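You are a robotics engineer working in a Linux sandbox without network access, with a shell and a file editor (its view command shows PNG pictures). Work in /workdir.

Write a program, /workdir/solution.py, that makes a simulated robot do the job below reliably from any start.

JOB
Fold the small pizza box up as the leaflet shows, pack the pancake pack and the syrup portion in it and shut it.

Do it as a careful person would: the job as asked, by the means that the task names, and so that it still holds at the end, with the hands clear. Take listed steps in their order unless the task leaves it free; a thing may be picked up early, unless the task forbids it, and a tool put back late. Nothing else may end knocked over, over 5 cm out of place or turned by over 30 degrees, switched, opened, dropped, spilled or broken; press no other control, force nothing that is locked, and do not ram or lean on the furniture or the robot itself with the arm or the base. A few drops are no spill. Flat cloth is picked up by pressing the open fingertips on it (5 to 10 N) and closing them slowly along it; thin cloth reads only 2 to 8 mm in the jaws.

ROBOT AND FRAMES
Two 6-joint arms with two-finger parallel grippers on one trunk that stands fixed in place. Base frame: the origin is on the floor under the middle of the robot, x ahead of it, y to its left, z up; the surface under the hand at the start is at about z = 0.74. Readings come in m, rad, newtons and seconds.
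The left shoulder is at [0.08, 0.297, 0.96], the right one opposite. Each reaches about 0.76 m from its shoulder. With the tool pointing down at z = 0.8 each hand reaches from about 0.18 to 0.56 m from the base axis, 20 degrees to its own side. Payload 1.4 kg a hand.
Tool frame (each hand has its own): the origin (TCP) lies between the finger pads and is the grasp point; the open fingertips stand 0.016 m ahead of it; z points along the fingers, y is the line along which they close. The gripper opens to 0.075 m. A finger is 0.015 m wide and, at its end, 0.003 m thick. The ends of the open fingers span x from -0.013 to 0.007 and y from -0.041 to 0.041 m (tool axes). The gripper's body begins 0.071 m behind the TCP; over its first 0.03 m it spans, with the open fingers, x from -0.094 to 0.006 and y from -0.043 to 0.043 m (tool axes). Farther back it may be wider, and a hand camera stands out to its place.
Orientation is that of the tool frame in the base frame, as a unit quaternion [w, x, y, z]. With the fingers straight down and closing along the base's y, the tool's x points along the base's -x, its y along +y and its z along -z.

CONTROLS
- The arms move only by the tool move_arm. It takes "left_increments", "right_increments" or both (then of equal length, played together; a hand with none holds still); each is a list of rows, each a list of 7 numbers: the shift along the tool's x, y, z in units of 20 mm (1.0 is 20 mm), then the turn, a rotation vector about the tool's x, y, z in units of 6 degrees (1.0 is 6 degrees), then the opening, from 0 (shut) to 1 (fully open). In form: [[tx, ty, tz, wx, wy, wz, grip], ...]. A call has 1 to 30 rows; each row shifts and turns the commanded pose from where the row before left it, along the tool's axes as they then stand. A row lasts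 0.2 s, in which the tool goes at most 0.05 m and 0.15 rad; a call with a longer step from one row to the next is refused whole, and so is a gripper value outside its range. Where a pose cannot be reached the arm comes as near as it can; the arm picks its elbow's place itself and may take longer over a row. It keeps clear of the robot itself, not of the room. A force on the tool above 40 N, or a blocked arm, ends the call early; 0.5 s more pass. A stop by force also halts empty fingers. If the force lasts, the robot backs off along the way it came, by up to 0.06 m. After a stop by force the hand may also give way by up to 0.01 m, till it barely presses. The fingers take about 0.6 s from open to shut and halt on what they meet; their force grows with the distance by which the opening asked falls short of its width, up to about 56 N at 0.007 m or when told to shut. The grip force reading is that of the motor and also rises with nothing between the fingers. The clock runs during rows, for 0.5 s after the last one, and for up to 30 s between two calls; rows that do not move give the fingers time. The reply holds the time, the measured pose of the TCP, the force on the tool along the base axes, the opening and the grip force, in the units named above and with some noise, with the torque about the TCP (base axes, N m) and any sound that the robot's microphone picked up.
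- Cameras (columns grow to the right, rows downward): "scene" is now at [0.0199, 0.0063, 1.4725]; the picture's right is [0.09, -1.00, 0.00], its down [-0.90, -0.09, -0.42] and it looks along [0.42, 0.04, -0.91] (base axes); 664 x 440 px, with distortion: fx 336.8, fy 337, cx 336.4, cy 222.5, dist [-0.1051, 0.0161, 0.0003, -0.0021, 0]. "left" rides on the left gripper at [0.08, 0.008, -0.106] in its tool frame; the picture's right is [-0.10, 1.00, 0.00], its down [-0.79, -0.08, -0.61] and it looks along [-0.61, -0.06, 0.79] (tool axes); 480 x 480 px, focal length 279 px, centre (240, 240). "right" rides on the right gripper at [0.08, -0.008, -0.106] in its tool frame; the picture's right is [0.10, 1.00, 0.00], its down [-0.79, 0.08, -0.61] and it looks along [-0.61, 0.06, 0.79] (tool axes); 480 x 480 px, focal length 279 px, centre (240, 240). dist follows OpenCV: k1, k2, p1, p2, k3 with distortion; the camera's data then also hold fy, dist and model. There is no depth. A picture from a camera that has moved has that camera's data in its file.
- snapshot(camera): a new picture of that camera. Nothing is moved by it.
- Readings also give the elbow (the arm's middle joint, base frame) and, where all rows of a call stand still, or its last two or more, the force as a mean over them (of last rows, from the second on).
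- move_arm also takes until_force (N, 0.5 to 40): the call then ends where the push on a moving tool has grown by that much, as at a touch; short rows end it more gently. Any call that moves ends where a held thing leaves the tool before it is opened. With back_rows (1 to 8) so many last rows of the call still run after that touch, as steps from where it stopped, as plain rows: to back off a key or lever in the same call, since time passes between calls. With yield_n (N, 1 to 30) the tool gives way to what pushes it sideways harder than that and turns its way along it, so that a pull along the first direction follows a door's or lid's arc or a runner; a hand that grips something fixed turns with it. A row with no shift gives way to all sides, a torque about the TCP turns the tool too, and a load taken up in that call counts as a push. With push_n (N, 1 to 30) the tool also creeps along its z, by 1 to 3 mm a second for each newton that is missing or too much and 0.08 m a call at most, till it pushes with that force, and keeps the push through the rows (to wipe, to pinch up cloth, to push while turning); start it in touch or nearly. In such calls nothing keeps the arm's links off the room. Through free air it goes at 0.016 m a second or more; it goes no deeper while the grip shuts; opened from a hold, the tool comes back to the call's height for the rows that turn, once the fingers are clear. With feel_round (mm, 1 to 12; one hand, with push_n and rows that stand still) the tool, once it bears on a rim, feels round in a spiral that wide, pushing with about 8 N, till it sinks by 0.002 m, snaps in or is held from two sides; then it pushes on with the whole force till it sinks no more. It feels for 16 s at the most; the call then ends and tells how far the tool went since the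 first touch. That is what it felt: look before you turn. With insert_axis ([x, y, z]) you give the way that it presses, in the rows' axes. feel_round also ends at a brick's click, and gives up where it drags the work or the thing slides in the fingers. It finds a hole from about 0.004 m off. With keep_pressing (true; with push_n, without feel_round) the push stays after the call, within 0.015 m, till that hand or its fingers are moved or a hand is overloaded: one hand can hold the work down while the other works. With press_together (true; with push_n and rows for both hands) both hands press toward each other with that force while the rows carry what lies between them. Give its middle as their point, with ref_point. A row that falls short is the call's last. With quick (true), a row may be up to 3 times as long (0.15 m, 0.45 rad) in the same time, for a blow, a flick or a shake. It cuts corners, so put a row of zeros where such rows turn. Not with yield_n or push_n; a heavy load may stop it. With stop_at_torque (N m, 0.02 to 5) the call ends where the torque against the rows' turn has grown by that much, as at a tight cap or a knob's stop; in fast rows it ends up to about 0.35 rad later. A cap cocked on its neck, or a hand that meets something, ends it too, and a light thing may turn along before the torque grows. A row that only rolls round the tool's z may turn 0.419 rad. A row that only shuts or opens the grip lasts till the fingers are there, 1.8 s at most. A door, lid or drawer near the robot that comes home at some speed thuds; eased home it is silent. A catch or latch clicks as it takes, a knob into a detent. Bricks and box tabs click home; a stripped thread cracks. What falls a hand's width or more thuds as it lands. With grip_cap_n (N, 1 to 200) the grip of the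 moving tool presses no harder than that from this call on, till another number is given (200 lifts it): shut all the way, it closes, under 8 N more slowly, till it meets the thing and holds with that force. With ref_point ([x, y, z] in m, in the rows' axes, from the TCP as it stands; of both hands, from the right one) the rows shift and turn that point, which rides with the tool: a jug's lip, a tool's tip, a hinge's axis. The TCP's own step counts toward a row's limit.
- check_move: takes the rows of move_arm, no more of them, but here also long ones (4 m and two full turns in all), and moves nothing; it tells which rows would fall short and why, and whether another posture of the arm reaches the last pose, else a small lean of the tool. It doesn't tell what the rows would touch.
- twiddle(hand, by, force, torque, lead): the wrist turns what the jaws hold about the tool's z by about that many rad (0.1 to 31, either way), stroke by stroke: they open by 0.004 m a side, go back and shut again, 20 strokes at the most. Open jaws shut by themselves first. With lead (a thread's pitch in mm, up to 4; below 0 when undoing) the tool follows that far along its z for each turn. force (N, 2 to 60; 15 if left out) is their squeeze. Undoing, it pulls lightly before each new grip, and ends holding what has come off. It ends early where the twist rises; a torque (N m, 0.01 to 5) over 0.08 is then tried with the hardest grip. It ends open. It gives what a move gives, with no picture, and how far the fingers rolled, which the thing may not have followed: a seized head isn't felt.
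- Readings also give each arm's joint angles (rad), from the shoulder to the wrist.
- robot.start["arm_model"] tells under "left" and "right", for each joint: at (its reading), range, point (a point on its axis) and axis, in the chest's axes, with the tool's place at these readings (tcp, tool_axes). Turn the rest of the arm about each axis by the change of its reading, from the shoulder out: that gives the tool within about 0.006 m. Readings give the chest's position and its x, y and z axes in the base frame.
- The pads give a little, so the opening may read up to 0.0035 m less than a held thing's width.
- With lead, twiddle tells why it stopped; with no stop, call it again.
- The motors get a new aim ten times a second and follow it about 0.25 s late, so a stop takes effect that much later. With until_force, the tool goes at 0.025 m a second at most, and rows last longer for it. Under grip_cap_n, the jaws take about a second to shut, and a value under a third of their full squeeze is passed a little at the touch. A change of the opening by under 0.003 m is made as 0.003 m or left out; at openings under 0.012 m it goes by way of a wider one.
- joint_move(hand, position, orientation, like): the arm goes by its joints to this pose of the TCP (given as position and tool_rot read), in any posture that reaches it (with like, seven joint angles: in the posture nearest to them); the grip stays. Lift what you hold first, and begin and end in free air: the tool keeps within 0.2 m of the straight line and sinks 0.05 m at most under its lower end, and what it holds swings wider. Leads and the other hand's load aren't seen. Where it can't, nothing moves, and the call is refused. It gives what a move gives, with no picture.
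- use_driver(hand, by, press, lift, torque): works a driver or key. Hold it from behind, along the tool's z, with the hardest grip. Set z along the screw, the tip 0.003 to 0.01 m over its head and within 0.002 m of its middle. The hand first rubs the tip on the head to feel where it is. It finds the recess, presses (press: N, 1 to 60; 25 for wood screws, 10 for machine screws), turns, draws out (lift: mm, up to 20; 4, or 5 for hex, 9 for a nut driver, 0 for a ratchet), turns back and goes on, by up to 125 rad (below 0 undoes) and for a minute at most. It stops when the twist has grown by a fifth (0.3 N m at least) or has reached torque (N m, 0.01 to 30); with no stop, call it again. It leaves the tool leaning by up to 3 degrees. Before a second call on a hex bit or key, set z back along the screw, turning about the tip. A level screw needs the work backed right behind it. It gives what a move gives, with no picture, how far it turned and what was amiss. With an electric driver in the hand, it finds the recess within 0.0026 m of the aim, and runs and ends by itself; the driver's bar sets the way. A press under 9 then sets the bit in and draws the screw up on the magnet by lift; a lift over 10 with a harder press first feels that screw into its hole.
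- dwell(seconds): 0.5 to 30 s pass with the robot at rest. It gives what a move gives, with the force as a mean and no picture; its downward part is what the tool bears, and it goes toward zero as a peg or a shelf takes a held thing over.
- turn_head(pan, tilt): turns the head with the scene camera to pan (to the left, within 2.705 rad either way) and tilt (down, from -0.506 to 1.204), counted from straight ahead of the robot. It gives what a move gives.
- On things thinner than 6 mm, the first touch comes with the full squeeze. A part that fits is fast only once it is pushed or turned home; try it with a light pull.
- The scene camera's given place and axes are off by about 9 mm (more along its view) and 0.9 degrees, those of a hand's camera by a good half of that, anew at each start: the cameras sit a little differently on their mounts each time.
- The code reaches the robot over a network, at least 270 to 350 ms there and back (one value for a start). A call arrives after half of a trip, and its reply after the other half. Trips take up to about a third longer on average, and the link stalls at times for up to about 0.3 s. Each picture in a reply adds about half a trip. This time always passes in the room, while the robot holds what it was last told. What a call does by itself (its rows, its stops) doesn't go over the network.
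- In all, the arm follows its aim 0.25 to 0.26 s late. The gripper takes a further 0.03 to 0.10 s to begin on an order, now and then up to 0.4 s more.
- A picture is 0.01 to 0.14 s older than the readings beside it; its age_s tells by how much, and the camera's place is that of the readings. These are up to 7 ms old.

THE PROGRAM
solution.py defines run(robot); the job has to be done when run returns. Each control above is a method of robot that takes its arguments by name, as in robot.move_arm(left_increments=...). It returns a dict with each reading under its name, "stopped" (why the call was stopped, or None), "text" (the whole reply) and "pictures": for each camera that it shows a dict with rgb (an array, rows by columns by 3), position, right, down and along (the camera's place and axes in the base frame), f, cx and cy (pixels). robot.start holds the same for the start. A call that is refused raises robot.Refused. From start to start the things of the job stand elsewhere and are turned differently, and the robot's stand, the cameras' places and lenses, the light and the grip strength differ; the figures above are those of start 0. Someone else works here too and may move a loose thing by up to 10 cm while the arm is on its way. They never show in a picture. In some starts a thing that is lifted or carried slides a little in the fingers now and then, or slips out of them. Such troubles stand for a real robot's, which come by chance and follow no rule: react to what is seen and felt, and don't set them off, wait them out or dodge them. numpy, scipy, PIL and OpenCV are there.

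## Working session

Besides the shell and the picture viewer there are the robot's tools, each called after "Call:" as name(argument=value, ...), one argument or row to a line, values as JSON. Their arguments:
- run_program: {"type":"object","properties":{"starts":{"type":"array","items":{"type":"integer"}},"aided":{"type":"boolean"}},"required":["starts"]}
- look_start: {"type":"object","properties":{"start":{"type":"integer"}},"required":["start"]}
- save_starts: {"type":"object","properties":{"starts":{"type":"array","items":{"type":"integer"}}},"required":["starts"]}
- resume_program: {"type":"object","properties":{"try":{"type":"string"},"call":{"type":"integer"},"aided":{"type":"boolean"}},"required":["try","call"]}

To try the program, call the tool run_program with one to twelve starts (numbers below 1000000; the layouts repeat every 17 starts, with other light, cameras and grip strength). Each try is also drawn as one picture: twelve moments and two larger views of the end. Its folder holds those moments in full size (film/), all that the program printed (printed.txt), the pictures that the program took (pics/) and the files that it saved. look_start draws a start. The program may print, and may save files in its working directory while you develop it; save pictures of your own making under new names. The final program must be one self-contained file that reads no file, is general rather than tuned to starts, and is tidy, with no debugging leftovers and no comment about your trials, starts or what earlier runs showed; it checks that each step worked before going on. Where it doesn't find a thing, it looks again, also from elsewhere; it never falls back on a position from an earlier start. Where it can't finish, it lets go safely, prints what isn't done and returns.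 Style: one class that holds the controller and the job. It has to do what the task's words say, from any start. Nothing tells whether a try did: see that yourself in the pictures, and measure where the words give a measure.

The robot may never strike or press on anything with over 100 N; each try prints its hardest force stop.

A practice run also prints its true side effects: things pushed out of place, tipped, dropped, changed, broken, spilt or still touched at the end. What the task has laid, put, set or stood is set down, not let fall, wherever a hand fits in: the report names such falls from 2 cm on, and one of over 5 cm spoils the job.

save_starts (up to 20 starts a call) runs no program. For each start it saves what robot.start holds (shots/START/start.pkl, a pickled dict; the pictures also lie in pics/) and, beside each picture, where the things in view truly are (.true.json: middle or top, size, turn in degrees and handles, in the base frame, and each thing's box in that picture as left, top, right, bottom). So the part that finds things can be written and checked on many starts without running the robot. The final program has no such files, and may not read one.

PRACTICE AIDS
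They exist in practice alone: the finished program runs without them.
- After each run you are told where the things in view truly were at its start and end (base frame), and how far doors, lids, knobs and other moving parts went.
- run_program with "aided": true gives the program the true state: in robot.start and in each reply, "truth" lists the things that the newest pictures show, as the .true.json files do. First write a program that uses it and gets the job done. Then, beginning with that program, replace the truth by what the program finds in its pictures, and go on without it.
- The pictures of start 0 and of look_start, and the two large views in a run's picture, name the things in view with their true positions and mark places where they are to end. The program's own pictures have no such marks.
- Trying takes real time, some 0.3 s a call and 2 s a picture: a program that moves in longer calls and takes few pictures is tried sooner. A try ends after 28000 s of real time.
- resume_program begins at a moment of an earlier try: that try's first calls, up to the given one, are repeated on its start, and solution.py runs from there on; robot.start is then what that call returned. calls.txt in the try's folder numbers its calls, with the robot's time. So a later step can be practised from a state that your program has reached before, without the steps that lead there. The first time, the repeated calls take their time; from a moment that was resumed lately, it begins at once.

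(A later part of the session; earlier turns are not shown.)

```bash
cd /workdir && sed -n 305,375p d2/g_job.py; sed -n 484,579p d2/g_job.py; sed -n 236,249p d2/c_ways.py; sed -n 1,72p d2/f_plan.py
```

```text
        """The back hand takes a part of the lid and bends it while the front hand holds the tray."""
        self.grip_tray([way])
        take, fold, leave = self.approach(way)
        self.take(way.hand, take)
        self.move(way.hand, fold, tag="fold")
        self.move(way.hand, leave)
        self.see(**guess)

    def berth(self, name):
        """A place in the box for a thing, clear of what is in there already."""
        room = lambda p: min([32] + [self.off_thing(other, self.box[0] + self.box[1] @ p) for other in self.packed])
        return max([BERTHS[name][0]] + [vec(x, y, 0) for x in (40, -40) for y in (-32, 42)], key=room)

    def fetching(self, name, hand):
        """The way for a hand to bring a thing from the table to its berth."""
        size, goal = SIZES[name], self.berth(name)

        def make(pitch, swing, facing):
            origin, axes = self.things[name]
            along = axes[:, 0] @ self.box[1]
            return fetch((origin - self.box[0]) @ self.box[1] + 6 * Z, np.degrees(np.arctan2(along[1], along[0])) + swing, goal + 9 * Z, facing, pitch, size[1])

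        def backs_clear(pitch, _, facing):
            """The fingers' sloping backs have to pass the top of the wall behind them."""
            return pitch + np.degrees(np.arctan2(44, 78 + goal @ turn(Z, facing)[:, 0])) < 45

        options = product((0, 10, -10, 20, -20), range(0, 360, 180 if size[0] > size[1] else 45), BERTHS[name][1])
        return Way(hand, make, [option for option in options if backs_clear(*option)])

    def putting(self, name):
        """The last part of fetching a thing, which alone depends on where the box stands."""
        way = self.fetching(name, "left" if self.things[name][0][1] > 0 else "right")
        return Way(way.hand, lambda *option: way.make(*option)[2:], [option for option in way.options if option[1] == 0], 0)

    def pack(self, name):
        """Sets a thing down in the box. If that fails while it is in the jaws, it goes back to where it lay."""
        self.place(([self.putting(other) for other in self.things] + list(self.closing_ways()), None))
        self.park(*HANDS)
        self.find(name, self.see())
        if name in self.packed:
            return
        self.wanted = name
        way = max((self.fetching(name, hand) for hand in HANDS), key=lambda way: self.choose(way)[0] + 5 * (way.hand == self.putting(name).hand))
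        hand = way.hand
        self.park(self.other(hand))
        take, lift, put, leave = self.approach(way)
        back = self.rows(hand, [dict(take[0], width=0)] + take[1:3])
        self.move(hand, take, SOFT_GRIP, "take")
        try:
            self.carry(hand, lift)
            self.travel(hand, put[0], cap=SOFT_GRIP)
            self.see()
            self.carry(hand, put)
            if self.tip(hand)[2] > 19:
                raise Mishap(f"the {name} won't go down")
        except Mishap:
            if self.laden(hand):
                self.play({hand: self.route(hand, self.aim[hand], back[0]) + back}, SOFT_GRIP)
            raise
        self.move(hand, leave, SOFT_GRIP, "leave")
        self.wanted = None
        del self.things[name]
        self.find(name, self.see())

    def carry(self, hand, path):
        if not self.laden(hand):
            raise Mishap(f"the {self.wanted} is not in the jaws")
        self.move(hand, path, SOFT_GRIP, "carry")

    def closing_ways(self):
        """The ways to steer the far wing, the near wing and the flap in, and to back the box meanwhile."""
    # ---- The whole job

    def let_go(self):
        """Opens the jaws and takes the hands away. One of them may have to wait for the other."""
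        self.tray = self.wanted = None
        near = [hand for hand in HANDS if self.clearance(hand, [self.aim[hand]])[0] < 40]
        for hand in near:
            release = [step(rows=2), step(width=max(40, self.width(hand) + 8), rows=3)]
            ways = [sample(self.aim[hand], release + [step(by=shift, speed=15)], ROOM)
                    for shift in (50 * Z, 45 * Z - 25 * X, 45 * Z + 25 * X, -45 * self.aim[hand][1][:, 2])]
            self.play({hand: max(ways, key=lambda rows: min(0, self.margin({hand: rows})))})
        if near and self.calibrated:
            with contextlib.suppress(Mishap):
                self.review(0.85)
        for hand in HANDS * 3:
            with contextlib.suppress(Mishap):
                self.park(hand)

    def review(self, least):
        """Looks at the box without trusting the angle of any crease that can move."""
        self.see(least, **{name: self.angle[name] for name in self.bent()})

    def take_stock(self):
        """Looks at all that may have moved, from more sides while the picture isn't clear."""
        targets = [self.box[0] + self.box[1] @ vec(0, y, 40) for y in (30, -40, 100)]
        for hand, way in [(None, None), *product(HANDS, VIEWPOINTS[:2])]:
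            with contextlib.suppress(Mishap):
                if not hand or self.visit(hand, targets, way):
                    self.review(0.62 if hand else 0.75)
                    return
        raise Unfinished("the box is not to be seen")

    def attempt(self, what, done, act, *arguments):
        """Does a step till it is seen to be done."""
        self.note("==", what, self.ncall)
        for _ in range(5):
            if done():
                return
            try:
                act(*arguments)
            except Mishap as mishap:
                print(f"While {what}: {mishap}.")
                self.note("MISHAP", mishap)
                self.let_go()
                if self.calibrated:
                    self.take_stock()
        if not done():
            raise Unfinished(what + " failed again and again")

    def prepare(self):
        """Finds all things, and calibrates the arms on the blank, provided that it has lain still meanwhile."""
        views = [self.survey()]
        origin = self.box[0]
        for name in SIZES:
            self.find(name, views)
        views += self.tour("left") + self.tour("right")
        self.survey()
        if np.linalg.norm(self.box[0] - origin) < 5:
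            self.calibrate(views)
            self.calibrated = True
            self.see()

    def past(self, limit, *names):
        return lambda: min(self.angle[name] for name in names) > limit

    def back_stands(self):
        return self.slope(("BW", "LID")) > 32 and self.angle["BW"] > 28

    def steps(self):
        """For each step its name, the test that it is done, and what does it."""
        return [("finding the things", lambda: self.calibrated, self.prepare),
                ("folding the first side up", lambda: max(self.angle["RS"], self.angle["LS"]) > 60, self.fold_side),
                ("folding the second side up", self.past(60, "RS", "LS"), self.fold_side),
                ("folding the front ears in", self.past(62, "RF", "LF"), self.fold_ears, ["RF", "LF"]),
                ("folding the back ears in", self.past(62, "RB", "LB"), self.fold_ears, ["RB", "LB"]),
                ("locking the front wall", lambda: self.locked, self.lock_front),
                ("keeping the back ears in", self.past(50, "RB", "LB"), self.fold_ears, ["RB", "LB"]),
                ("raising the back wall", self.back_stands, self.raise_back),
                ("folding the first wing", self.past(55, "RW"), lambda: self.work_lid(self.wing("RW"), RW=72)),
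                ("folding the second wing", self.past(55, "LW"), lambda: self.work_lid(self.wing("LW"), LW=72)),
                ("folding the flap", self.past(45, "FL"), lambda: self.work_lid(self.flap(), FL=60)),
                *[("packing the " + name, lambda name=name: name in self.packed, self.pack, name) for name in SIZES],
                ("shutting the lid", lambda: self.shut, self.close)]

    def run(self):
        steps = self.steps()
        try:
            self.let_go()
            while steps:
                self.attempt(*steps[0])
                del steps[0]
            print("The box is folded, packed and shut.")
        except (Unfinished, self.robot.Refused) as trouble:
            print(f"Stopped: {trouble}. Not done: {', '.join(what for what, *_ in steps)}.")
        finally:
            self.let_go()
            touch(wall + low + 2, lid, 15, 30, 1), touch(wall + low + 8, 0, -10, 34, 2), touch(90, 0, -10, 44, 5, 8)]
    ease = [touch(*stop, speed=20) for stop in ((72, 0, 5, 40), (68, 0, 90, 40), (50, 0, 130, 30), (32, 0, 145, 22))]
    return push, ease + [step(by=40 * Y)]


def fetch(p, heading, goal, facing, pitch, grip):
    """Takes a thing at p by its width and sets it down at the goal."""
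    take = [step(p + 70 * Z, down(heading, pitch), width=OPEN), step(p + 25 * Z, speed=20), step(p, speed=8), step(width=0, rows=10)]
    put = [step(goal + 85 * Z, down(facing, pitch), width=0, rows=1), step(goal + 15 * Z, speed=15), step(goal, F=-2 * Z, speed=5), step(F=-3 * Z, rows=2)]
    lift = [step(p + 25 * Z, speed=10), step(p + 85 * Z, speed=25)]
    leave = [step(width=grip + 10, rows=4), step(by=25 * Z, speed=10), step(by=70 * Z)]
    return take, lift, put, leave



    # ---- Choosing how to do a thing, and where on the table

    def choose(self, way, busy=None, enough=20):
        """The room, the option and the rows of the first option with enough room, else of the one with most.

        `busy` holds the other hand's rows meanwhile; if it moves, the hand itself counts as at its path's end.
        """
        best = -np.inf, None, None
        for option in way.options:
            rows = self.rows(way.hand, sum(way.make(*option), []))
            room = min(self.room({way.hand: columns(rows, 0)}).values())
            if self.wanted and room > best[0]:
                room = min(room, self.clearance(way.hand, rows[:4]).min() + 4)
            if busy and room > best[0]:
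                mine = rows[-1:] if len(busy) > 1 else rows
                both = {way.hand: columns(mine, 0), self.other(way.hand): columns(busy, 0)}
                room = min(room, self.room(both)["arms"] + 3)
            if room > best[0]:
                best = room, option, rows
            if room >= enough:
                break
        return best

    def other(self, hand):
        return self.front if hand == self.back else self.back

    def room_for(self, work, hold=None):
        """The room for some manoeuvres of one hand and for the other hand's hold, and the rows of the former."""
        rooms, options, _ = zip(*map(self.choose, work))
        rows = sum((self.rows(way.hand, sum(way.make(*option)[:way.held], [])) for way, option in zip(work, options) if way.held != 0), [])
        return min(*rooms, self.choose(hold, rows)[0] if hold else 99), rows

    def approach(self, way, busy=None, cap=200):
        """Brings the hand to the start of a manoeuvre and gives its parts, made from a fresh look at things."""
        for _ in range(4):
            room, option, rows = self.choose(way, busy or [self.aim[self.other(way.hand)]])
            self.note("choose", round(room)) if room < 8 else 0
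            if room < -12:
                raise Mishap("there is no room")
            far = np.linalg.norm(rows[0][0] - self.aim[way.hand][0]) > 30
            self.travel(way.hand, way.make(*option)[0][0], cap=cap)
            if far:
                self.see()
            parts = way.make(*option)
            rows = self.rows(way.hand, sum(parts, []))
            if np.linalg.norm(rows[0][0] - self.aim[way.hand][0]) < 12 and self.margin({way.hand: rows}) > -20:
                return parts
        raise Mishap("things keep moving")

    def room_at(self, way, origins, axes, enough=30):
        """Roughly, the room for a manoeuvre with the box at each of many places."""
        best, mirror = np.full(len(origins), -99.0), mirroring(self.box[1])
        for option in way.options:
            left = best < enough
            if left.any():
                p, R, wrench, width = columns(extremes(self.rows(way.hand, sum(way.make(*option), []), ROOM)), 0)
                turned = lambda v: v @ axes[left].swapaxes(1, 2)
                p, R = origins[left, None] + turned(p), axes[left, None] @ R * mirror
                wrench = np.concatenate([turned(wrench[:, :3]), mirror[1] * turned(wrench[:, 3:])], -1)
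                room = self.room({way.hand: (p, R, wrench, np.broadcast_to(width, p.shape[:-1]))})
                best[left] = np.maximum(best[left], np.min(list(room.values()), 0))
        return best

    def card_room(self, origins, axes):
        """How far the card keeps from the leaflet, the robot, the table's edge and the space over the things."""
        card = np.concatenate([t + CARD[name] @ Q.T for name, (t, Q) in placements(self.angle, ROOM).items()])
        card, height = origins[:, None] + card @ axes.swapaxes(1, 2), card[:, 2]
        room = [self.off_leaflet(card), card[..., 0] - np.where(card[..., 2] > 830, 180, 105), (card[:, :len(CARD["floor"])] - self.edge[0]) @ self.edge[1] + 10]
        room += [self.off_thing(name, card - height[:, None] * Z) - np.maximum(height - 50, 0) / 3 for name in self.things]
        return np.min([part.min(1) for part in room], 0)
```

```bash
cd /workdir && cat d2/d_ctl.py; cat d2/b_path.py
```

```text
class PizzaBoxJob:
    """The arms' controller, the perception of the box and the steps of the job."""

    def __init__(self, robot):
        self.robot, self.reply = robot, robot.start
        self.flaws = dict(USUAL_FLAWS)
        self.skew = {name: np.zeros(6) for name in ("scene", *HANDS)}  # true less given pose of each camera
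        self.front, self.back = HANDS  # the hands at the front wall's end and at the lid's
        self.leaflet = self.edge = None
        self.calibrated = self.locked = self.jolted = self.shut = False
        self.clicks, self.share, self.inset, self.nip, self.ajar = 0, 1, INSET, 0, AJAR[False]
        self.worked = set()  # the creases that have been bent
        self.wanted = None  # the thing that is being fetched
        self.tray = None  # the waypoint at which the front hand holds the front wall, while it does
        self.box, self.angle = ROOM, dict.fromkeys(CREASES, 0.0)
        self.things, self.packed = {}, {}  # the poses of those on the table, and of those in the box in its frame
        self.command, self.aim, self.mount, self.unsure = {}, {}, {}, set()
        for hand in HANDS:
            self.adopt(hand)
            (p, R), (c, C) = self.read(hand), given_pose(robot.start["pictures"][hand])
            self.mount[hand] = (c - p) @ R, R.T @ C
        self.unsure.clear()

    # ---- Moving the arms

    def read(self, hand):
        """The pose of a hand's fingertips as the motors tell it."""
        w, *xyz = self.reply[hand + "_tool_rot"]
        R = Rotation.from_quat([*xyz, w]).as_matrix()
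        return 1000 * vec(*self.reply[hand + "_position"]) + R @ TIP, R

    def width(self, hand):
        return 1000 * self.reply[hand + "_grip_width"]

    def laden(self, hand):
        """Whether a hand holds the thing that is being fetched."""
        return bool(self.wanted) and abs(self.width(hand) - SIZES[self.wanted][1]) < 12

    def pose(self, hand):
        return true_pose(hand, self.flaws[hand], *self.read(hand))

    def tip(self, hand):
        """Where a hand's fingertips are in the box's frame."""
        return (self.pose(hand)[0] - self.box[0]) @ self.box[1]

    def adopt(self, hand):
        """Takes the readings for the command, which is roughly right after a stop."""
        width = self.aim[hand][3] if hand in self.aim else min(OPEN, self.width(hand))
        self.command[hand] = self.read(hand)
        self.aim[hand] = (*self.pose(hand), np.zeros(6), width)
        self.unsure.add(hand)

    def room(self, poses):
        """How far the arms keep from their limits, each other and what stands around, along the poses' last axis."""
        room, balls, n = {}, [], len(HULL)
        for hand, (p, R, wrench, width) in poses.items():
            q, spare = motor_angles(hand, self.flaws[hand], p, R)
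            b = hull(hand, p, R, width)
            balls.append(guard(hand, q))
            room[hand, "reach"] = 3 * spare
            room[hand, "joints"] = off_limits(q)
            room[hand, "table"] = (b[..., 2] - TABLE - RADII)[..., :n - 1].min(-1)
            room[hand, "plate"] = off_plate(balls[-1])
            if np.abs(wrench[..., :3]).max() > 5:
                q = wound_up(hand, q, wrench)
                room[hand, "force"] = np.minimum(off_plate(guard(hand, q)), 8 + off_limits(q))
                room[hand, "strain"] = 125 - np.linalg.norm(forward(hand, q)[0][3][0] - p, axis=-1)
            if self.leaflet:
                room[hand, "leaflet"] = (self.off_leaflet(b) - RADII).min(-1)
                inland = ((b[..., n::len(FINGERS), :] - self.edge[0]) @ self.edge[1]).min(-1)
                room[hand, "edge"] = np.where(p[..., 2] < TABLE + 8, inland, 99)
            for name in self.things.keys() - {self.wanted}:
                room[hand, name] = (self.off_thing(name, b) - RADII).min(-1)
        if len(balls) > 1:
            gaps = np.linalg.norm(balls[0][..., None, :] - balls[1][..., None, :, :], axis=-1)
            room["arms"] = (gaps - GUARD[:, 4] - GUARD[:, 4:]).min((-1, -2))
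        return {key: value.min(-1) for key, value in room.items()}

    def goods(self):
        """The poses in the room of the things to pack, wherever they are."""
        return self.things | {name: (self.box[0] + self.box[1] @ p, self.box[1] @ R) for name, (p, R) in self.packed.items()}

    def off_leaflet(self, points):
        origin, axes, size = self.leaflet
        return np.linalg.norm(np.maximum(np.abs((points - origin) @ axes) - size, 0), axis=-1)

    def off_thing(self, name, points):
        (origin, axes), half = self.goods()[name], SIZES[name] / 2
        return np.linalg.norm(np.maximum(np.abs((points - origin) @ axes - half * Z) - half, 0), axis=-1)

    def margins(self, rows):
        """The room along rows for one or both hands, the other hand staying where it is."""
        n = max(map(len, rows.values()))
        room = self.room({hand: columns(rows.get(hand, [self.aim[hand]]), n) for hand in HANDS})
        return {key: value for key, value in room.items() if key == "arms" or key[0] in rows}

    def margin(self, rows):
        return min(self.margins(rows).values())

    def rows(self, hand, path, frame=None):
        """The rows of a path from its own first waypoint on."""
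        return sample(self.aim[hand], [dict(path[0], rows=1)] + path[1:], frame or self.box)

    def move(self, hand, path, cap=200, tag="", **other):
        """Follows waypoints in the box's frame, the other hand keeping step with its own."""
        if not self.play({h: sample(self.aim[h], mine, self.box) for h, mine in {hand: path, **other}.items()}, cap, tag):
            raise Mishap("a hand was stopped")

    def play(self, rows, cap=200, tag=""):
        """The soft joints are wound up beyond each pose by as much as gives the forces asked for."""
        self.audit(rows)
        n, goals = max(map(len, rows.values())), {}
        for hand, mine in rows.items():
            p, R, wrench, width = columns(mine, n)
            q = wound_up(hand, motor_angles(hand, self.flaws[hand], p, R)[0], wrench)
            goals[hand] = list(zip(*forward(hand, np.clip(q, *LIMITS))[0][3], np.minimum(width, OPEN)))
            self.aim[hand] = mine[-1]
        table, source = {hand: [] for hand in rows}, []
        for i in range(n):
            legs = {}
            for hand in rows:
                (p0, R0), (p1, R1, _) = self.command[hand], goals[hand][i]
                legs[hand] = p1 - R1 @ TIP - p0 + R0 @ TIP, logm(R0.T @ R1)
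            k = 1 + int(max(max(np.linalg.norm(d) / 48, np.linalg.norm(w) / 0.145) for d, w in legs.values()))
            source += [i] * k
            for hand, (d, w) in legs.items():
                for j in range(k):
                    shift = (self.command[hand][1] @ expm(w * j / k)).T @ d / k
                    table[hand].append(np.r_[shift / 20, np.degrees(w) / k / 6, goals[hand][i][2] / OPEN].tolist())
                self.command[hand] = goals[hand][i][:2]
        for i in range(0, len(source), 30):
            self.reply = self.robot.move_arm(grip_cap_n=cap, **{hand + "_increments": part[i:i + 30] for hand, part in table.items()})
            self.clicks += "click" in self.reply.get("heard", "")
            if self.reply["stopped"] or any("out of reach" in key for key in self.reply):
                self.show(rows, tag, True)
                return self.carry_on(rows, source[i:], cap)
        self.show(rows, tag, False)
        return True

    def carry_on(self, rows, source, cap):
        """After a stop. Plays the rest of the rows if all that happened is that open jaws lost touch with the card."""
        aims = dict(self.aim)
        loss = re.search(r"row (\d+) \((\w+) hand\): the held thing left", self.reply["stopped"] or "")
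        for hand in HANDS:
            self.adopt(hand)
        if not loss:
            return False
        rest = {hand: rows.get(hand, [])[source[int(loss[1]) - 1]:] or [aims[hand]] for hand in HANDS}
        return rest[loss[2]][0][3] > 0 and self.play(rest, cap)

    def reseat(self, hand):
        """After a stop the command's whereabouts are lost; a move by the joints in free air sets it anew."""
        p, R = self.read(hand)
        *xyz, w = Rotation.from_matrix(R).as_quat()
        for shift in (10 * Z, 15 * X, 15 * np.sign(FOOT[hand][1]) * Y):
            try:
                self.reply = self.robot.joint_move(hand=hand, position=((p + shift - R @ TIP) / 1000).tolist(),
                                                   orientation=[w, *xyz], like=self.reply[hand + "_joint angles"])
            except self.robot.Refused:
                continue
            self.adopt(hand)
            self.command[hand] = p + shift, R
            self.unsure.discard(hand)
            return

    def clearance(self, hand, rows):
        """For each row, how far the hand and the forearm stay from the card and the table."""
        card = np.concatenate([t + CARD[name] @ Q.T for name, (t, Q) in placements(self.angle, self.box).items()])
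        p, R, width = columns(rows, len(rows), (0, 1, 3))
        balls, radii = hull(hand, p, R, width), RADII
        if self.laden(hand):
            ends = vec(-1, 1)[:, None] * (SIZES[self.wanted][0] / 2 - 20) * R[:, None, :, 0]
            balls, radii = np.concatenate([balls, p[:, None] + ends], 1), np.r_[radii, 25, 25]
        return (np.minimum(cKDTree(card).query(balls)[0], balls[..., 2] - TABLE) - radii).min(1)

    def route(self, hand, start, end):
        """Rows through free air: away from the start, across by the joints, and in to the end."""
        rest = (*forward(hand, np.radians([0, 10, -10, 65, 0, 0]))[0][3], np.zeros(6), end[3])

        def across(a, b):
            q0, q1 = inverse(hand, *a[:2])[0], inverse(hand, *b[:2])[0]
            n = 2 + int(max(np.abs(q1 - q0).max() / 0.11, np.linalg.norm(b[0] - a[0]) / 38))
            return [(p, R, np.zeros(6), end[3]) for p, R in zip(*forward(hand, np.linspace(q0, q1, n)[1:])[0][3])]

        def exits(row):
            shifts = (0, 0), (30, 0), (0, 40), (70, 0), (40, 50), (120, 0), (0, 100), (80, 80), (180, 0)
            ways = [[step(by=up * Z - back * row[1][:, 2], speed=25)] for up, back in shifts]
            ways += [[step(by=-back * row[1][:, 2], speed=25), step(by=up * Z, speed=25)] for up, back in ((90, 70), (130, 110))]
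            ways = [sample(row, way, ROOM) for way in ways]
            floor, room = min(self.clearance(hand, [row])[0], 25) - 6, min(self.margin({hand: [row]}), 10) - 6
            free = [way for way in ways if self.clearance(hand, way).min() >= floor and self.margin({hand: way}) >= room]
            return free or ways[:1]

        options = [(leave, via, enter) for leave in exits(start) for enter in exits(end) for via in ([], [rest])]
        best = None
        for leave, via, enter in sorted(options, key=lambda o: len(o[0]) + 14 * len(o[1]) + len(o[2])):
            stops = [leave[-1], *via, enter[-1]]
            middle = sum((across(a, b) for a, b in zip(stops, stops[1:])), [])
            room = min(self.clearance(hand, middle).min() - 15, self.margin({hand: middle}))
            if best is None or room > best[0]:
                best = room, leave + middle + enter[-2::-1] + [end]
            if room >= 12:
                break
        self.note("route", round(best[0]), len(best[1])) if best[0] < 8 else 0
        return best[1]

    def travel(self, hand, goal, frame=None, cap=200):
        """Takes a hand through free air to a waypoint."""
        if hand == self.front:
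            self.free_tray()
        for _ in range(2):
            if hand in self.unsure:
                height = self.aim[hand][0][2] - TABLE
                if height < 75:
                    self.play({hand: sample(self.aim[hand], [step(by=Z * (80 - height))], ROOM)}, cap)
                self.reseat(hand)
            if not self.play({hand: self.route(hand, self.aim[hand], self.rows(hand, [goal], frame)[0])}, cap, "travel"):
                raise Mishap("the way is blocked")
            if np.linalg.norm(self.read(hand)[0] - self.command[hand][0]) < 14:
                return
            self.note("astray", I(self.read(hand)[0] - self.command[hand][0]))
            self.adopt(hand)

    def park(self, *hands):
        """Takes hands out of the way and out of the head camera's picture."""
        for hand in hands:
            side = np.sign(FOOT[hand][1])
            goal = step(vec(270, 420 * side, 960), down(30 * side, 5), width=OPEN)
            if np.linalg.norm(self.aim[hand][0] - goal["p"]) > 25:
                self.travel(hand, goal, ROOM)

# ---- Waypoints and rows
def step(p=None, R=None, **more):
    """A waypoint: the point `at` of the tool goes to p (or by `by`), bearing on the work with F and M."""
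    return {k: v for k, v in dict(more, p=p, R=R).items() if v is not None}


def mirroring(axes):
    """What to scale a tool's axes by in a frame: a mirrored one turns their y over."""
    return vec(1, np.sign(np.linalg.det(axes)), 1)


def sample(start, steps, frame):
    """Rows (fingertip place, axes, wrench, opening) in the room for waypoints in a frame, which may be mirrored."""
    origin, axes = frame
    p, R, wrench, width = start
    rows, mirror = [], mirroring(axes)
    for s in steps:
        at = mirror * s.get("at", 0)
        R1 = axes @ s["R"] * mirror if "R" in s else R
        a = p + R @ at
        b = origin + axes @ s["p"] if "p" in s else a + axes @ s.get("by", 0 * X)
        force = axes @ s.get("F", 0 * X)
        wrench1 = np.r_[force, np.cross(R1 @ at, force) + mirror[1] * axes @ s.get("M", 0 * X)]
        width, spin = s.get("width", width), logm(R.T @ R1)
        n = s.get("rows") or int(np.ceil(max(1, np.linalg.norm(b - a) / s.get("speed", 40), np.linalg.norm(spin) / 0.12,
                                             np.linalg.norm(force - wrench[:3]) / 4)))
        share = np.arange(1, n + 1)[:, None] / n
        for u, Q in zip(share, R @ expm(share * spin)):
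            rows.append((a + (b - a) * u - Q @ at, Q, wrench + (wrench1 - wrench) * u, width))
        p, R, wrench, width = rows[-1]
    return rows


def columns(rows, n, which=range(4)):
    """Rows as arrays, the last one repeated till there are n."""
    return [np.array([row[i] for row in rows + rows[-1:] * (n - len(rows))]) for i in which]


def extremes(rows, n=9):
    """The few rows that differ most from each other."""
    marks = np.array([np.r_[p, 200 * R[:, 2], 100 * R[:, 1], 5 * wrench[:3]] for p, R, wrench, _ in rows])
    chosen, gaps = [], np.linalg.norm(marks - marks.mean(0), axis=1)
    for _ in range(min(n, len(rows))):
        chosen.append(gaps.argmax())
        gaps = np.linalg.norm(marks[:, None] - marks[chosen], axis=2).min(1)
    return [rows[i] for i in chosen]


def hinge(out, angle):
    """Direction along a panel that has risen by angle from pointing `out`, and its upper face's normal."""
    c, s = np.cos(np.radians(angle)), np.sin(np.radians(angle))
    return out * c + Z * s, Z * c - out * s


ROOM = (0 * X, np.eye(3))
TABLE_TOP = (vec(420, 0, TABLE), np.eye(3))
HANDS = ("left", "right")
OPEN = 75.0
TRAY_GRIP, SOFT_GRIP = 20, 5  # newtons
# The sides from which a hand's camera is aimed at things: swing, pitch and roll.
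VIEWPOINTS = [(0, 10, 0), (60, 10, 0), (35, 28, -25), (0, 10, -35), (-60, 10, 0), (-35, 28, 25), (0, 10, 35),
              (0, -15, 0), (0, 35, 0)]
INSET = 19  # how far inside a crease a finger pins the card
# The squeeze and the press with which an edge is prised up, one after the other till it rises.
NIPS = (13, 20), (13, 24), (21, 20)
# The angles of the back wall and the lid at which the wings are pushed in, by whether the lid has gone limp.
AJAR = {False: (90, 18), True: (59, 43)}


# A manoeuvre: the hand that does it, a function that gives the parts of its path, that function's choices of
# arguments, and how many of the parts are done while the other hand holds the box (None for all).
Way = collections.namedtuple("Way", "hand make options held", defaults=[None])


def product(*choices):
    return list(itertools.product(*choices))


class Mishap(Exception):
    """A step went wrong and may be tried again."""


class Unfinished(Exception):
    """The job cannot go on."""
```

```bash
cd /workdir && cat d2/e_see.py; cat tmp/off.py tmp/t2.py
```

```text
    # ---- Seeing

    def camera(self, name, given, flaws, skew):
        """The true pose of a camera from the given one."""
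        p, R = given
        if name in HANDS:
            c, C = self.mount[name]
            p, R = true_pose(name, flaws[name], p - R @ C.T @ c, R @ C.T)
            p, R = p + R @ c, R @ C
        return p + R @ skew[name][:3], R @ expm(skew[name][3:])

    def look(self, name):
        """A new view, with the robot's own parts masked out."""
        picture = self.robot.snapshot(camera=name)["pictures"][name]
        view = dict(picture, name=name, given=given_pose(picture))
        view["p"], view["R"] = self.camera(name, view["given"], self.flaws, self.skew)
        solids = []
        for hand in HANDS:
            (p, R), width = self.pose(hand), self.width(hand)
            solids += [p + (FINGER + width / 2 * Y) * (1, side, 1) @ R.T for side in (1, -1)] + [p + PALM @ R.T]
            if self.laden(hand):
                solids.append(p + CUBE * (SIZES[self.wanted] / 2 + (8, 4, 16)) @ R.T)
            if hand != name:
                solids += [c + (r + (3 if link == 3 else -7)) * BALL for c, (link, *_, r) in zip(hull(hand, p, R, width), HULL)]
        if self.edge and name == "scene":
            solids.append(vec(90, 0, 845) + CUBE * (76, 420, 3))
        return develop(view, paint(view, solids), paint(view, slabs(self.box, self.angle) if self.edge else []))

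    def survey(self):
        """Finds the flat blank. If its lid lies to the left, the job is done in mirror image."""
        flat = slabs(ROOM, self.angle)
        for pan, tilt in ((0.05, 1.12), (0.05, 0.95), (0.4, 1.1), (-0.3, 1.1)):
            self.reply = self.robot.turn_head(pan=pan, tilt=tilt)
            view = self.look("scene")
            pose = match(view, view["brown"], flat, TABLE_TOP, 600, np.arange(0, 360, 4))[1]
            spread = dict(box=(30, 8), scene=(7, 0.7))
            (origin, axes), _, share, _ = align([dict(view)], pose, self.angle, spread, (6, 4, 3, 2, 2))
            if share > 0.6:
                flipped = axes[0, 0] > 0
                self.box = origin, axes * vec(-1 if flipped else 1, 1, 1)
                self.front, self.back = HANDS[::-1] if flipped else HANDS
                self.edge, self.leaflet = self.edge or find_edge(view), find_leaflet(view)
                return view
        raise Unfinished("the blank is not to be seen")

    def vantage(self, hand, target, swing, pitch, roll, distance):
        """The waypoint in the room from which a hand's camera has the target above its fingers."""
        ray = target - FOOT[hand]
        R = down(np.degrees(np.arctan2(ray[1], ray[0])) + swing, pitch, roll)
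        return step(target - R @ (self.mount[hand][0] + distance * unit(vec(-0.35, 0, 1))), R, width=OPEN)

    def visit(self, hand, targets, way):
        """Brings a hand's camera to one of the targets from a given side, if there is room for that."""
        for distance, target in itertools.product((230, 280, 330), targets):
            goal = self.vantage(hand, target, *way, distance)
            rows = self.rows(hand, [goal], ROOM)
            if self.margin({hand: rows}) > 25 and self.clearance(hand, rows)[0] > 50:
                self.travel(hand, goal, ROOM)
                return True
        return False

    def tour(self, hand):
        """Pictures of the blank from many sides."""
        targets = sorted((self.box[0] + self.box[1] @ vec(x, y, 0) for x in (0, 60, -60) for y in (-70, 20, 110, 200)),
                         key=lambda p: np.linalg.norm(p - FOOT[hand] * (0, 0.5, 1) - 400 * X))
        views = [self.look(hand) for way in VIEWPOINTS if self.visit(hand, targets, way)]
        self.park(hand)
        return views

    def calibrate(self, views):
        """Finds the arms' flaws and the cameras' skew that explain where the views show the blank and the fingers."""
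        head, wrist = [6, 6, 9, 0.011, 0.011, 0.011], [3.3, 3.3, 6, 0.006, 0.006, 0.005]
        arm = np.r_[8, 3, 1.3, np.radians([0.5, 0.15, 0.3, 1.9, 1.7, 2.8]), 1, 1.1, 1.1]
        doubt = np.r_[head, wrist, wrist, arm, arm, 30, 30, 0.1]  # how far cameras, arms and the blank may be off
        tips = {hand: (FINGERTIP + self.width(hand) / 2 * Y) * np.array([(1, 1, 1), (1, -1, 1)]) for hand in HANDS}
        mine = {name: [view for view in views if view["name"] == name] for name in ("scene", *HANDS)}

        def unpack(x):
            x = x * doubt
            flaws = {hand: USUAL_FLAWS[hand] + d for hand, d in zip(HANDS, x[18:42].reshape(2, 12))}
            return flaws, dict(zip(mine, x[:18].reshape(3, 6))), vec(*x[42:44], 0), expm(x[44] * Z)

        def predicted(name, given, flaws, skew, shift, spin):
            p, R = self.camera(name, given, flaws, skew)
            return self.box[0] + (p - self.box[0] - shift) @ spin, spin.T @ R

        def tip_pixels(hand, skew):
            c, C = self.mount[hand]
            return project(dict(mine[hand][0], p=c + C @ skew[:3], R=C @ expm(skew[3:])), tips[hand])

        def sighted(view, first):
            if first and view["name"] in HANDS:
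                swivel(view, self.box)
                align([view], self.box, self.angle, {view["name"]: (25, 8)}, (20, 14, 10))
            *_, share, information = align([view], self.box, self.angle, {view["name"]: (25, 8)}, (7, 5, 3, 2, 2))
            spread = np.linalg.inv(information[-7:, -7:] + np.diag(vec(*[100] * 3, 1, 1, 1, 0.4) ** -2))[:6, :6] / 3
            weight = np.linalg.cholesky(np.linalg.inv(spread + np.diag(vec(*[0.4] * 3, *[0.0012] * 3) ** 2))).T
            return *view["given"], view["p"], view["R"], weight * (share > 0.6)

        def misfits(x):
            model = unpack(x)
            errors = [(tip_pixels(hand, model[1][hand]) - seen[hand]).ravel() / 0.5 for hand in HANDS]
            for name, (c, C, p, R, weight) in sightings.items():
                c, C = predicted(name, (c, C), *model)
                error = apply(weight, np.c_[c - p, logm(C @ R.swapaxes(1, 2))])
                errors.append((error / (1 + (error ** 2).sum(1, keepdims=True) / 25) ** 0.25).ravel())
            return np.concatenate(errors + [x])

        x = np.zeros(len(doubt))
        light = {hand: np.percentile([view["light"] for view in mine[hand]], 80, axis=0) for hand in HANDS}
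        seen = {hand: [fingertip(light[hand], guess) for guess in tip_pixels(hand, np.zeros(6))] for hand in HANDS}
        for first in (True, False):
            for view in views:
                view["p"], view["R"] = predicted(view["name"], view["given"], *unpack(x))
            sightings = {name: columns([sighted(view, first) for view in mine[name]], 0, range(5)) for name in mine}
            fit = least_squares(misfits, x, max_nfev=12)
            x = fit.x
        self.debug = fit.fun
        self.flaws, self.skew, shift, spin = unpack(x)
        self.box = self.box[0] + shift, spin @ self.box[1]
        for hand in HANDS:
            self.aim[hand] = (*true_pose(hand, self.flaws[hand], *self.command[hand]), *self.aim[hand][2:])

    def clutter(self, view, but=None):
        """The pixels of the leaflet and of the things to pack."""
        origin, axes, size = self.leaflet
        solids = [origin + CUBE * (size + 8) @ axes.T]
        solids += [p + SKINS[name] @ R.T for name, (p, R) in self.goods().items() if name != but]
        return cv2.dilate(paint(view, solids), np.ones((5, 5))) > 0

    def spot(self, name, view, pose, reach, in_box=False):
        """The score and the pose of a thing to pack in a view.

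        It is warmer in colour than the table, and its parts are redder or paler than the card.
        """
        card, tint = paint(view, slabs(self.box, self.angle)), view["tint"]
        odd = np.where(cv2.dilate(card, np.ones((5, 5))), 0, (tint - 0.05) / 0.025)
        inside = (cv2.erode(card, np.ones((5, 5))) > 0) & np.isfinite(tint)
        if in_box and inside.any():
            odd[inside] = 8 * np.abs(tint[inside] / np.median(tint[inside]) - 1.05) - 3
        odd = np.float32(np.where(self.clutter(view, name), 0, np.nan_to_num(np.clip(odd, -1, 1))))
        oblong = SIZES[name][0] > SIZES[name][1]
        for reach, turns in ((reach, np.arange(0, 180, 9)), (25, np.arange(-12, 13, 3))):
            score, pose = match(view, odd, [SKINS[name]], pose, reach, turns if oblong else [0])
        return score, pose

    def find(self, name, views):
        """Seeks a thing all over the table and in the box, looking from elsewhere while it doesn't show."""
        self.things.pop(name, None)
        places = [(TABLE_TOP, 700)] + [(self.box, 110, True)] * self.locked
        lookouts = product([self.box[0]] * self.locked + [vec(420, y, TABLE) for y in (380, -380, 150, -150)], VIEWPOINTS[:2], HANDS)
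        for target, way, hand in [(None, None, None)] + lookouts:
            if hand:
                self.park(self.other(hand))
                views = [self.look("scene"), self.look(hand)] if self.visit(hand, [target], way) else []
            score, (p, R) = max([(0, ROOM)] + [self.spot(name, view, *place) for view in views for place in places], key=lambda found: found[0])
            if score > 0.55:
                inside = (p - self.box[0]) @ self.box[1], self.box[1].T @ R
                if self.locked and (np.abs(inside[0] + SKINS[name] @ inside[1].T - 8 * Y) < (73, 77, 50)).all():
                    self.packed[name] = inside
                else:
                    self.things[name] = p, R
                return
        raise Unfinished(f"the {name} is not to be seen")

    def bent(self):
        """The creases that have been worked and are free to move."""
        fixed = ["WT"] + [*LOCKED] * bool(self.locked or self.tray) + ["RB", "LB"] * ("BW" in self.worked)
        fixed += ["RW", "LW"] * self.wings_in() + ["BW"] * self.lid_low()
        return [name for name in CREASES if name in self.worked and name not in fixed]

    def fit(self, views, expected, loose, start=None):
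        """Fits the box to the views, searching through all angles of the loose creases.

        Returns how well it fits, the box's pose and its angles.
        """
        spread = {name: 3 if name in self.bent() else 0.1 for name in CREASES} | dict.fromkeys(loose, 6) | {"WT": 0.5}
        spread.update(box=(25, 6), scene=(0.7, 0.07), left=(1.5, 0.4), right=(1.5, 0.4))
        box, angle, _, _ = align([dict(views[0])], start or self.box, expected, spread, (12, 8, 5, 3))
        for _ in range(2):
            angle = settled(angle)
            for crease in loose:
                tried = angle[crease] + np.arange(-120, 120, 1.5 if crease in ("BW", "LID") else 3)
                tried = [a for a in tried if possible(crease, angle | {crease: a})] or [expected[crease]]
                surprise = lambda a: min(abs(a - expected[crease]) / 4, 7)
                angle[crease] = max(tried, key=lambda a: evidence(views, box, angle | {crease: a}, crease) - surprise(a))
            copies, spans = [dict(view) for view in views], (5, 3, 2, 2) if loose else (9, 5, 3, 2, 2)
            box, angle, share, _ = align(copies, box, angle, spread | {"box": (4, 1.5)}, spans)
            if share > 0.93:
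                break
        return share - 2 * np.mean([misfit(view, box, angle) for view in copies]), box, settled(angle)

    def perceive(self, views, loose):
        """Fits the box where it is expected. Failing that, seeks it all round, in the other shapes it may have."""
        for view in views:
            view["clutter"] = self.clutter(view)
        best = self.fit(views, self.angle, loose)
        if best[0] < 0.85:
            shapes = LID_SHAPES if "BW" in self.worked else FRONT_SHAPES if "FW" in self.bent() else []
            starts, brown = [], np.where(views[0]["clutter"], 0, views[0]["brown"])
            for shape in [{}] + shapes:
                angle, spread = self.angle | shape, dict.fromkeys(shape, 8) | dict(box=(25, 6), scene=(0.7, 0.07))
                found = match(views[0], brown, slabs(ROOM, angle), self.box, 170, np.arange(-42, 43, 6))[1]
                for box in (self.box, found):
                    box, fitted, share, _ = align([dict(views[0])], box, angle, spread, (10, 6, 4, 3))
                    starts.append((share - 2 * misfit(views[0], box, fitted), fitted, box))
            starts.sort(key=lambda start: -start[0])
            for (_, angle, box), creases in itertools.product(starts[:3], (self.bent(), [])):
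                quality, *fit = self.fit(views, angle, creases, box)
                best = max(best, (quality - 0.04, *fit), key=lambda fit: fit[0])
                if best[0] > 0.85:
                    break
        return best

    def faces_box(self, hand):
        (p, R), (c, C) = self.pose(hand), self.mount[hand]
        local = (np.concatenate(slabs(self.box, self.angle)) - p - R @ c) @ R @ C
        return (np.abs(local[:, :2]).max(1) < 0.8 * local[:, 2]).mean() > 0.15

    def see(self, least=0.62, **guess):
        """Looks at the box and the things. The creases named have just been worked, to about the angles given."""
        self.angle.update(guess)
        self.worked.update(guess)
        for _ in range(2):
            views = [self.look(name) for name in ("scene", *filter(self.faces_box, HANDS))]
            self.share, box, angle = self.perceive(views, [name for name in guess if name != "WT"])
            if self.share > 0.72:
                break
        if self.share < least:
            raise Mishap("the box is not as expected")
        self.box, self.angle = box, angle
        views += [self.look(hand) for hand in HANDS if self.wanted in self.things and not self.faces_box(hand)
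                  and np.linalg.norm(self.aim[hand][0] - self.things[self.wanted][0]) < 130]
        for name, pose in self.things.items():
            score, pose = max((self.spot(name, view, pose, 130) for view in views), key=lambda found: found[0])
            if score > 0.58:
                self.things[name] = pose
        return views
# offline job from the pictures of an unaided run
import json,glob,pickle,os
exec(open('/workdir/d2/zoff.py').read())
def picture(run,n):
    f=glob.glob('/workdir/runs/%s/pics/%03d_*.png'%(run,n))[0]; p=json.load(open(f[:-4]+'.json')); p['rgb']=cv2.imread(f)[...,::-1].copy(); return f[:-4].split('_')[-1],p
def setpose(j,h,p,R,w=75):
    *x,ww=Rotation.from_matrix(R).as_quat(); j.reply=dict(j.reply,**{h+'_position':((p-R@TIP)/1000).tolist(),h+'_tool_rot':[ww,*x],h+'_grip_width':w/1000})
    j.command[h]=p,R; j.aim[h]=(*j.pose(h),np.zeros(6),w)
def parked(j,h):
    s=np.sign(FOOT[h][1]); setpose(j,h,*forward(h,motor_angles(h,j.flaws[h],vec(270,420*s,960),down(30*s,5))[0])[0][3])
def at_pic(j,run,n):
    h,p=picture(run,n); c,C=j.mount[h]; P,R=given_pose(p); setpose(j,h,P-R@C.T@c,R@C.T)
def view(j,run,n):
    name,p=picture(run,n)
    if name in HANDS: at_pic(j,run,n)
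    class Rb:
        def snapshot(_,camera): return dict(pictures={camera:p})
        def turn_head(_,**a): return j.reply
    j.robot=Rb(); return PizzaBoxJob.look(j,name)
def calibrated(run):
    st=int(run.split('start')[1]); j=offline(st); j.note=lambda *a:print('  #',*a); j.tr={}; f='/workdir/tmp/cal_%s.pkl'%run
    if os.path.exists(f): vars(j).update(pickle.load(open(f,'rb'))); return j
    ns=sorted(int(os.path.basename(x)[:3]) for x in glob.glob('/workdir/runs/%s/pics/*.png'%run))[3:]
    for h in HANDS: parked(j,h)
    view(j,run,ns[0]); j.look=lambda name:PizzaBoxJob.look(j,name); views=[j.survey()]
    for name in SIZES: PizzaBoxJob.find(j,name,views)
    for n in ns[1:]:
        if picture(run,n)[0]=='scene': break
        for h in HANDS: parked(j,h)
        views.append(view(j,run,n))
    for h in HANDS: parked(j,h)
    view(j,run,n); j.survey(); PizzaBoxJob.calibrate(j,views); j.calibrated=True; del j.look
    pickle.dump(j.memo(),open(f,'wb')); return j
def folded(j,x,y,yaw,**a):
    j.box=vec(x,y,TABLE),turn(Z,yaw)*(1 if j.front=='left' else vec(-1,1,1)); j.angle.update(LOCKED,RB=87,LB=87,BW=27,LID=0,RW=66,LW=63,FL=57); j.angle.update(a); j.locked=True; j.worked=set(CREASES)
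def P(pose): return '%s %.0f'%(I(pose[0][:2]),np.degrees(np.arctan2(pose[1][1,0],pose[1][0,0]))%180)
exec(open('/workdir/tmp/off.py').read())
run='140_start116'; j=calibrated(run)
folded(j,370,95,174); N='pancake pack'; j.wanted=N
for h in HANDS: parked(j,h)
for pose in ((476,488,54),(480,568,60),(484,576,63),(500,572,63)):
    j.things[N]=vec(*pose[:2],TABLE),turn(Z,pose[2]); way=j.fetching(N,'left'); print(pose,j.choose(way)[:2])
    for o in way.options:
        parts=way.make(*o); s=''
        for part in (parts[0]+parts[1],parts[2]+parts[3]):
            r=j.room({'left':columns(j.rows('left',part),0)}); s+=' | '+str({k[1][:5]:int(v) for k,v in r.items() if v<20})
        if pose[0]==484: print('   ',o,s)
at_pic(j,run,445); p,R=j.pose('left'); print(I(p),R.round(2).tolist(),np.degrees(inverse('left',*j.read('left'))[0]))
```

```bash
cd /workdir && ls shots; cat d2/a_geom.py | sed -n 1,173p; grep -n "BERTHS\|SIZES =" d2/c_card.py d2/c_ways.py d2/c_vision.py
```

```text
0
1
10
105
11
115
116
12
13
14
15
16
2
3
4
5
6
7
8
9
"""Folds a small pizza box as its leaflet shows, packs a pancake pack and a syrup portion in it and shuts it.

The box is a model of hinged panels, fitted to the cameras' pictures before and after each manoeuvre. The arms are first
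calibrated on the flat blank. Their joints are soft, so a force is set by commanding them beyond the pose. Where a hand
lacks room for a manoeuvre, the box is slid over the table first.

Lengths are in mm, forces in N, and angles in degrees unless named rad. A crease stands at 0 in the flat blank and at
about 90 in the shut box. It has the name of the panel that hangs on it:
    RS, LS          the right and the left side
    RF, LF, RB, LB  their front and back ears
    FW, WT, IW      the front wall, its top and the inner wall
    BW, LID         the back wall and the lid
    RW, LW, FL      the lid's wings and its flap
"""
import collections
import contextlib
import itertools
import re

import cv2
import numpy as np
from scipy.optimize import least_squares
from scipy.sparse import coo_matrix
from scipy.sparse.csgraph import dijkstra
from scipy.spatial import cKDTree
from scipy.spatial.transform import Rotation

X, Y, Z = np.eye(3)
TABLE = 740.0


def vec(*v):
    return np.array(v, float)


def unit(v):
    return v / (np.linalg.norm(v, axis=-1, keepdims=True) + 1e-12)


def expm(rad):
    return Rotation.from_rotvec(np.reshape(rad, (-1, 3))).as_matrix().reshape(*np.shape(rad), 3)


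def logm(R):
    return Rotation.from_matrix(R).as_rotvec()


def turn(axis, deg):
    return expm(np.multiply.outer(np.radians(deg), axis))


def down(heading, pitch=0, roll=0):
    """Tool axes with the fingers down, leaning by pitch toward heading and by roll to its left."""
    return turn(Z, heading) @ turn(Y, -pitch) @ turn(X, roll) @ np.diag([-1.0, 1, -1])


def apply(R, v):
    return (R @ v[..., None])[..., 0]


# ---- The arms. Joint angles are counted from: upper arm upright, forearm and tool straight ahead.
FOOT = {"left": vec(60, 300, 960), "right": vec(60, -300, 960)}
SHOULDER, UPPER, FORE, WRIST = vec(20, 0, 0), vec(0, 0, 264), vec(245, 0, 60), vec(74, 0, 0)
HAND = vec(44, 0, 182.3)  # from the wrist to between the fingertips, in tool axes
TIP = vec(0, 0, 16)  # from the TCP to the same place
TOOL_AHEAD = np.array([[0.0, 0, 1], [0, 1, 0], [-1, 0, 0]])
LIMITS = np.radians([[-145, -88, -88, -88, -88, -118], [145, 118, 85, 88, 88, 118]])
STIFFNESS = vec(80, 80, 80, 10, 10, 10) * 1000  # N mm per rad
# Spheres round the arm: link (upper arm, forearm, wrist, hand from the fingertips), centre, radius.
ARM = [(0, 0, 0, 60, 48), (0, 0, 0, 160, 48), (0, 4, 0, 278, 61),
       (1, 32, 0, 54, 45), (1, 101, 0, 53, 48), (1, 182, 0, 67, 57), (1, 242, 0, 60, 50),
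       (2, 34, 0, 10, 40), (2, 62, 0, 56, 46), (2, 55, 0, 8, 46)]
# With the hand as the robot sees it when it keeps clear of itself, and with the hand as it is.
GUARD = np.array(ARM + [(3, -51, 0, -143, 33), (3, -25, 0, -88, 51), (3, -81, 55, -86, 9), (3, -81, -55, -86, 9),
                        (3, 76, 0, -140, 20), (3, -11, 27, -37, 19), (3, -11, -27, -37, 19)], float)
HULL = np.array(ARM + [(3, -46, 0, -150, 35), (3, -48, 0, -112, 32), (3, -90, 30, -104, 18), (3, -90, -30, -104, 18),
                       (3, -45, 32, -102, 15), (3, -45, -32, -102, 15), (3, -5, 32, -100, 13), (3, -5, -32, -100, 13),
                       (3, 88, 0, -131, 25), (3, 40, 0, -142, 12), (3, -20, 0, -68, 20)], float)
# Spheres round a finger: centre, from the jaw's face, and radius.
FINGERS = np.array([(0, 1, -6, 7), (-6, 4, -28, 11), (-14, 8, -52, 16), (-42, 16, -84, 12)], float)
RADII = np.r_[HULL[:, 4], FINGERS[:, 3], FINGERS[:, 3]]


def forward(hand, q):
    """Places and axes of the four links, and the joints' points and axes, for joint angles q (rad)."""
    about = lambda axis, i: expm(q[..., i, None] * axis)
    trunk = about(Z, 0)
    upper = trunk @ about(Y, 1)
    fore = upper @ about(Y, 2)
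    wrist = fore @ about(Y, 3)
    tool = wrist @ about(Z, 4) @ about(X, 5) @ TOOL_AHEAD
    p1 = FOOT[hand] + trunk @ SHOULDER
    p2 = p1 + upper @ UPPER
    p3 = p2 + fore @ FORE
    p4 = p3 + wrist @ WRIST
    links = [(p1, upper), (p2, fore), (p3, wrist), (p4 + tool @ HAND, tool)]
    points = np.stack([FOOT[hand] + 0 * p1, p1, p2, p3, p4, p4], -2)
    axes = np.stack([trunk[..., 2]] + [trunk[..., 1]] * 3 + [wrist[..., 2], tool[..., 2]], -2)
    return links, points, axes


def inverse(hand, p, R):
    """Joint angles (rad) for a fingertip pose, and how many mm the stretched arm has to spare."""
    w = p - R @ HAND - FOOT[hand]
    q1 = np.arctan2(w[..., 1], w[..., 0])
    M = expm(-q1[..., None] * Z) @ R @ TOOL_AHEAD.T
    pitch = np.arctan2(-M[..., 2, 0], M[..., 0, 0])
    r = np.hypot(w[..., 0], w[..., 1]) - SHOULDER[0] - WRIST[0] * np.cos(pitch)
    z = w[..., 2] + WRIST[0] * np.sin(pitch)
    a, b, d = UPPER[2], np.linalg.norm(FORE), np.hypot(r, z)
    q2 = np.arctan2(r, z) - np.arccos(np.clip((a * a + d * d - b * b) / (2 * a * d), -1, 1))
    q3 = np.arccos(np.clip((d * d - a * a - b * b) / (2 * a * b), -1, 1)) - np.arctan2(FORE[0], FORE[2])
    q5, q6 = np.arcsin(np.clip(M[..., 1, 0], -1, 1)), np.arctan2(-M[..., 1, 2], M[..., 1, 1])
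    return np.stack([q1, q2, q3, pitch - q2 - q3, q5, q6], -1), a + b - d


def wound_up(hand, q, wrench):
    """The joint angles to command so that the soft arm, held at q, bears on the work with this force and moment."""
    (*_, (tip, _)), points, axes = forward(hand, q)
    torque = apply(np.cross(axes, tip[..., None, :] - points), wrench[..., :3]) + apply(axes, wrench[..., 3:])
    return q + torque / STIFFNESS


def centres(links, spheres):
    return [links[int(s[0])][0] + links[int(s[0])][1] @ s[1:4] for s in spheres]


def guard(hand, q):
    """The centres of the spheres by which the robot keeps clear of itself."""
    return np.stack(centres(forward(hand, q)[0], GUARD), -2)


def off_plate(balls):
    """How far those spheres keep from the plate that the arms stand on."""
    return (np.hypot(np.maximum(balls[..., 0] - 170, 0), np.maximum(balls[..., 2] - 866, 0)) - GUARD[:, 4]).min(-1)


def off_limits(q):
    """How far the joints keep from their limits, as the way that the hand could go."""
    return 150 * np.minimum(q - LIMITS[0], LIMITS[1] - q).min(-1)


def hull(hand, p, R, width):
    """The centres of the spheres round the arm and its fingers."""
    balls = centres(forward(hand, inverse(hand, p, R)[0])[0][:3] + [(p, R)], HULL)
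    balls += [p + R @ (s[:3] * (1, side, 1)) + R[..., 1] * side * np.asarray(width)[..., None] / 2 for side in (1, -1) for s in FINGERS]
    return np.stack(balls, -2)


# An arm's flaws are the shifts of its foot, its joints' readings (rad) and its fingertips. Besides, it leans and sags.
USUAL_FLAWS = {hand: np.r_[2, -2 * side, -0.8, np.radians([0, -0.5, 0.55, 0, 0, 0]), 0, 0, 0] for hand, side in (("left", 1), ("right", -1))}
LEAN, SAG = turn(Y, -0.88), np.radians([0, 0.25, 0.05, 0.53, 0.64, 1.72]) / 1000


def sag(hand, q):
    """How far the joints give under the hand's weight."""
    (*_, (p, R)), points, axes = forward(hand, q)
    return SAG * (np.cross((p + R @ vec(-30, 0, -110))[..., None, :] - points, -9.81 * Z) * axes).sum(-1)


def true_pose(hand, flaws, p, R):
    """Where the fingertips truly are when they are read at this pose."""
    q = inverse(hand, p, R)[0]
    p, R = forward(hand, q + flaws[3:9] + sag(hand, q))[0][3]
    return FOOT[hand] + flaws[:3] + (p + R @ flaws[9:] - FOOT[hand]) @ LEAN.T, LEAN @ R


def motor_angles(hand, flaws, p, R):
    """The joint readings at which the fingertips truly have this pose, and the reach to spare."""
    R = LEAN.T @ R
    q, spare = inverse(hand, FOOT[hand] + (p - FOOT[hand] - flaws[:3]) @ LEAN - R @ flaws[9:], R)
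    return q - flaws[3:9] - sag(hand, q), spare

d2/c_vision.py:318:SIZES = {"pancake pack": vec(115, 52, 22), "syrup portion": vec(48, 48, 18)}
d2/c_vision.py:322:BERTHS = {"pancake pack": (vec(30, 11, 0), (90, -90)), "syrup portion": (vec(-42, 6, 0), (180, 0))}
```

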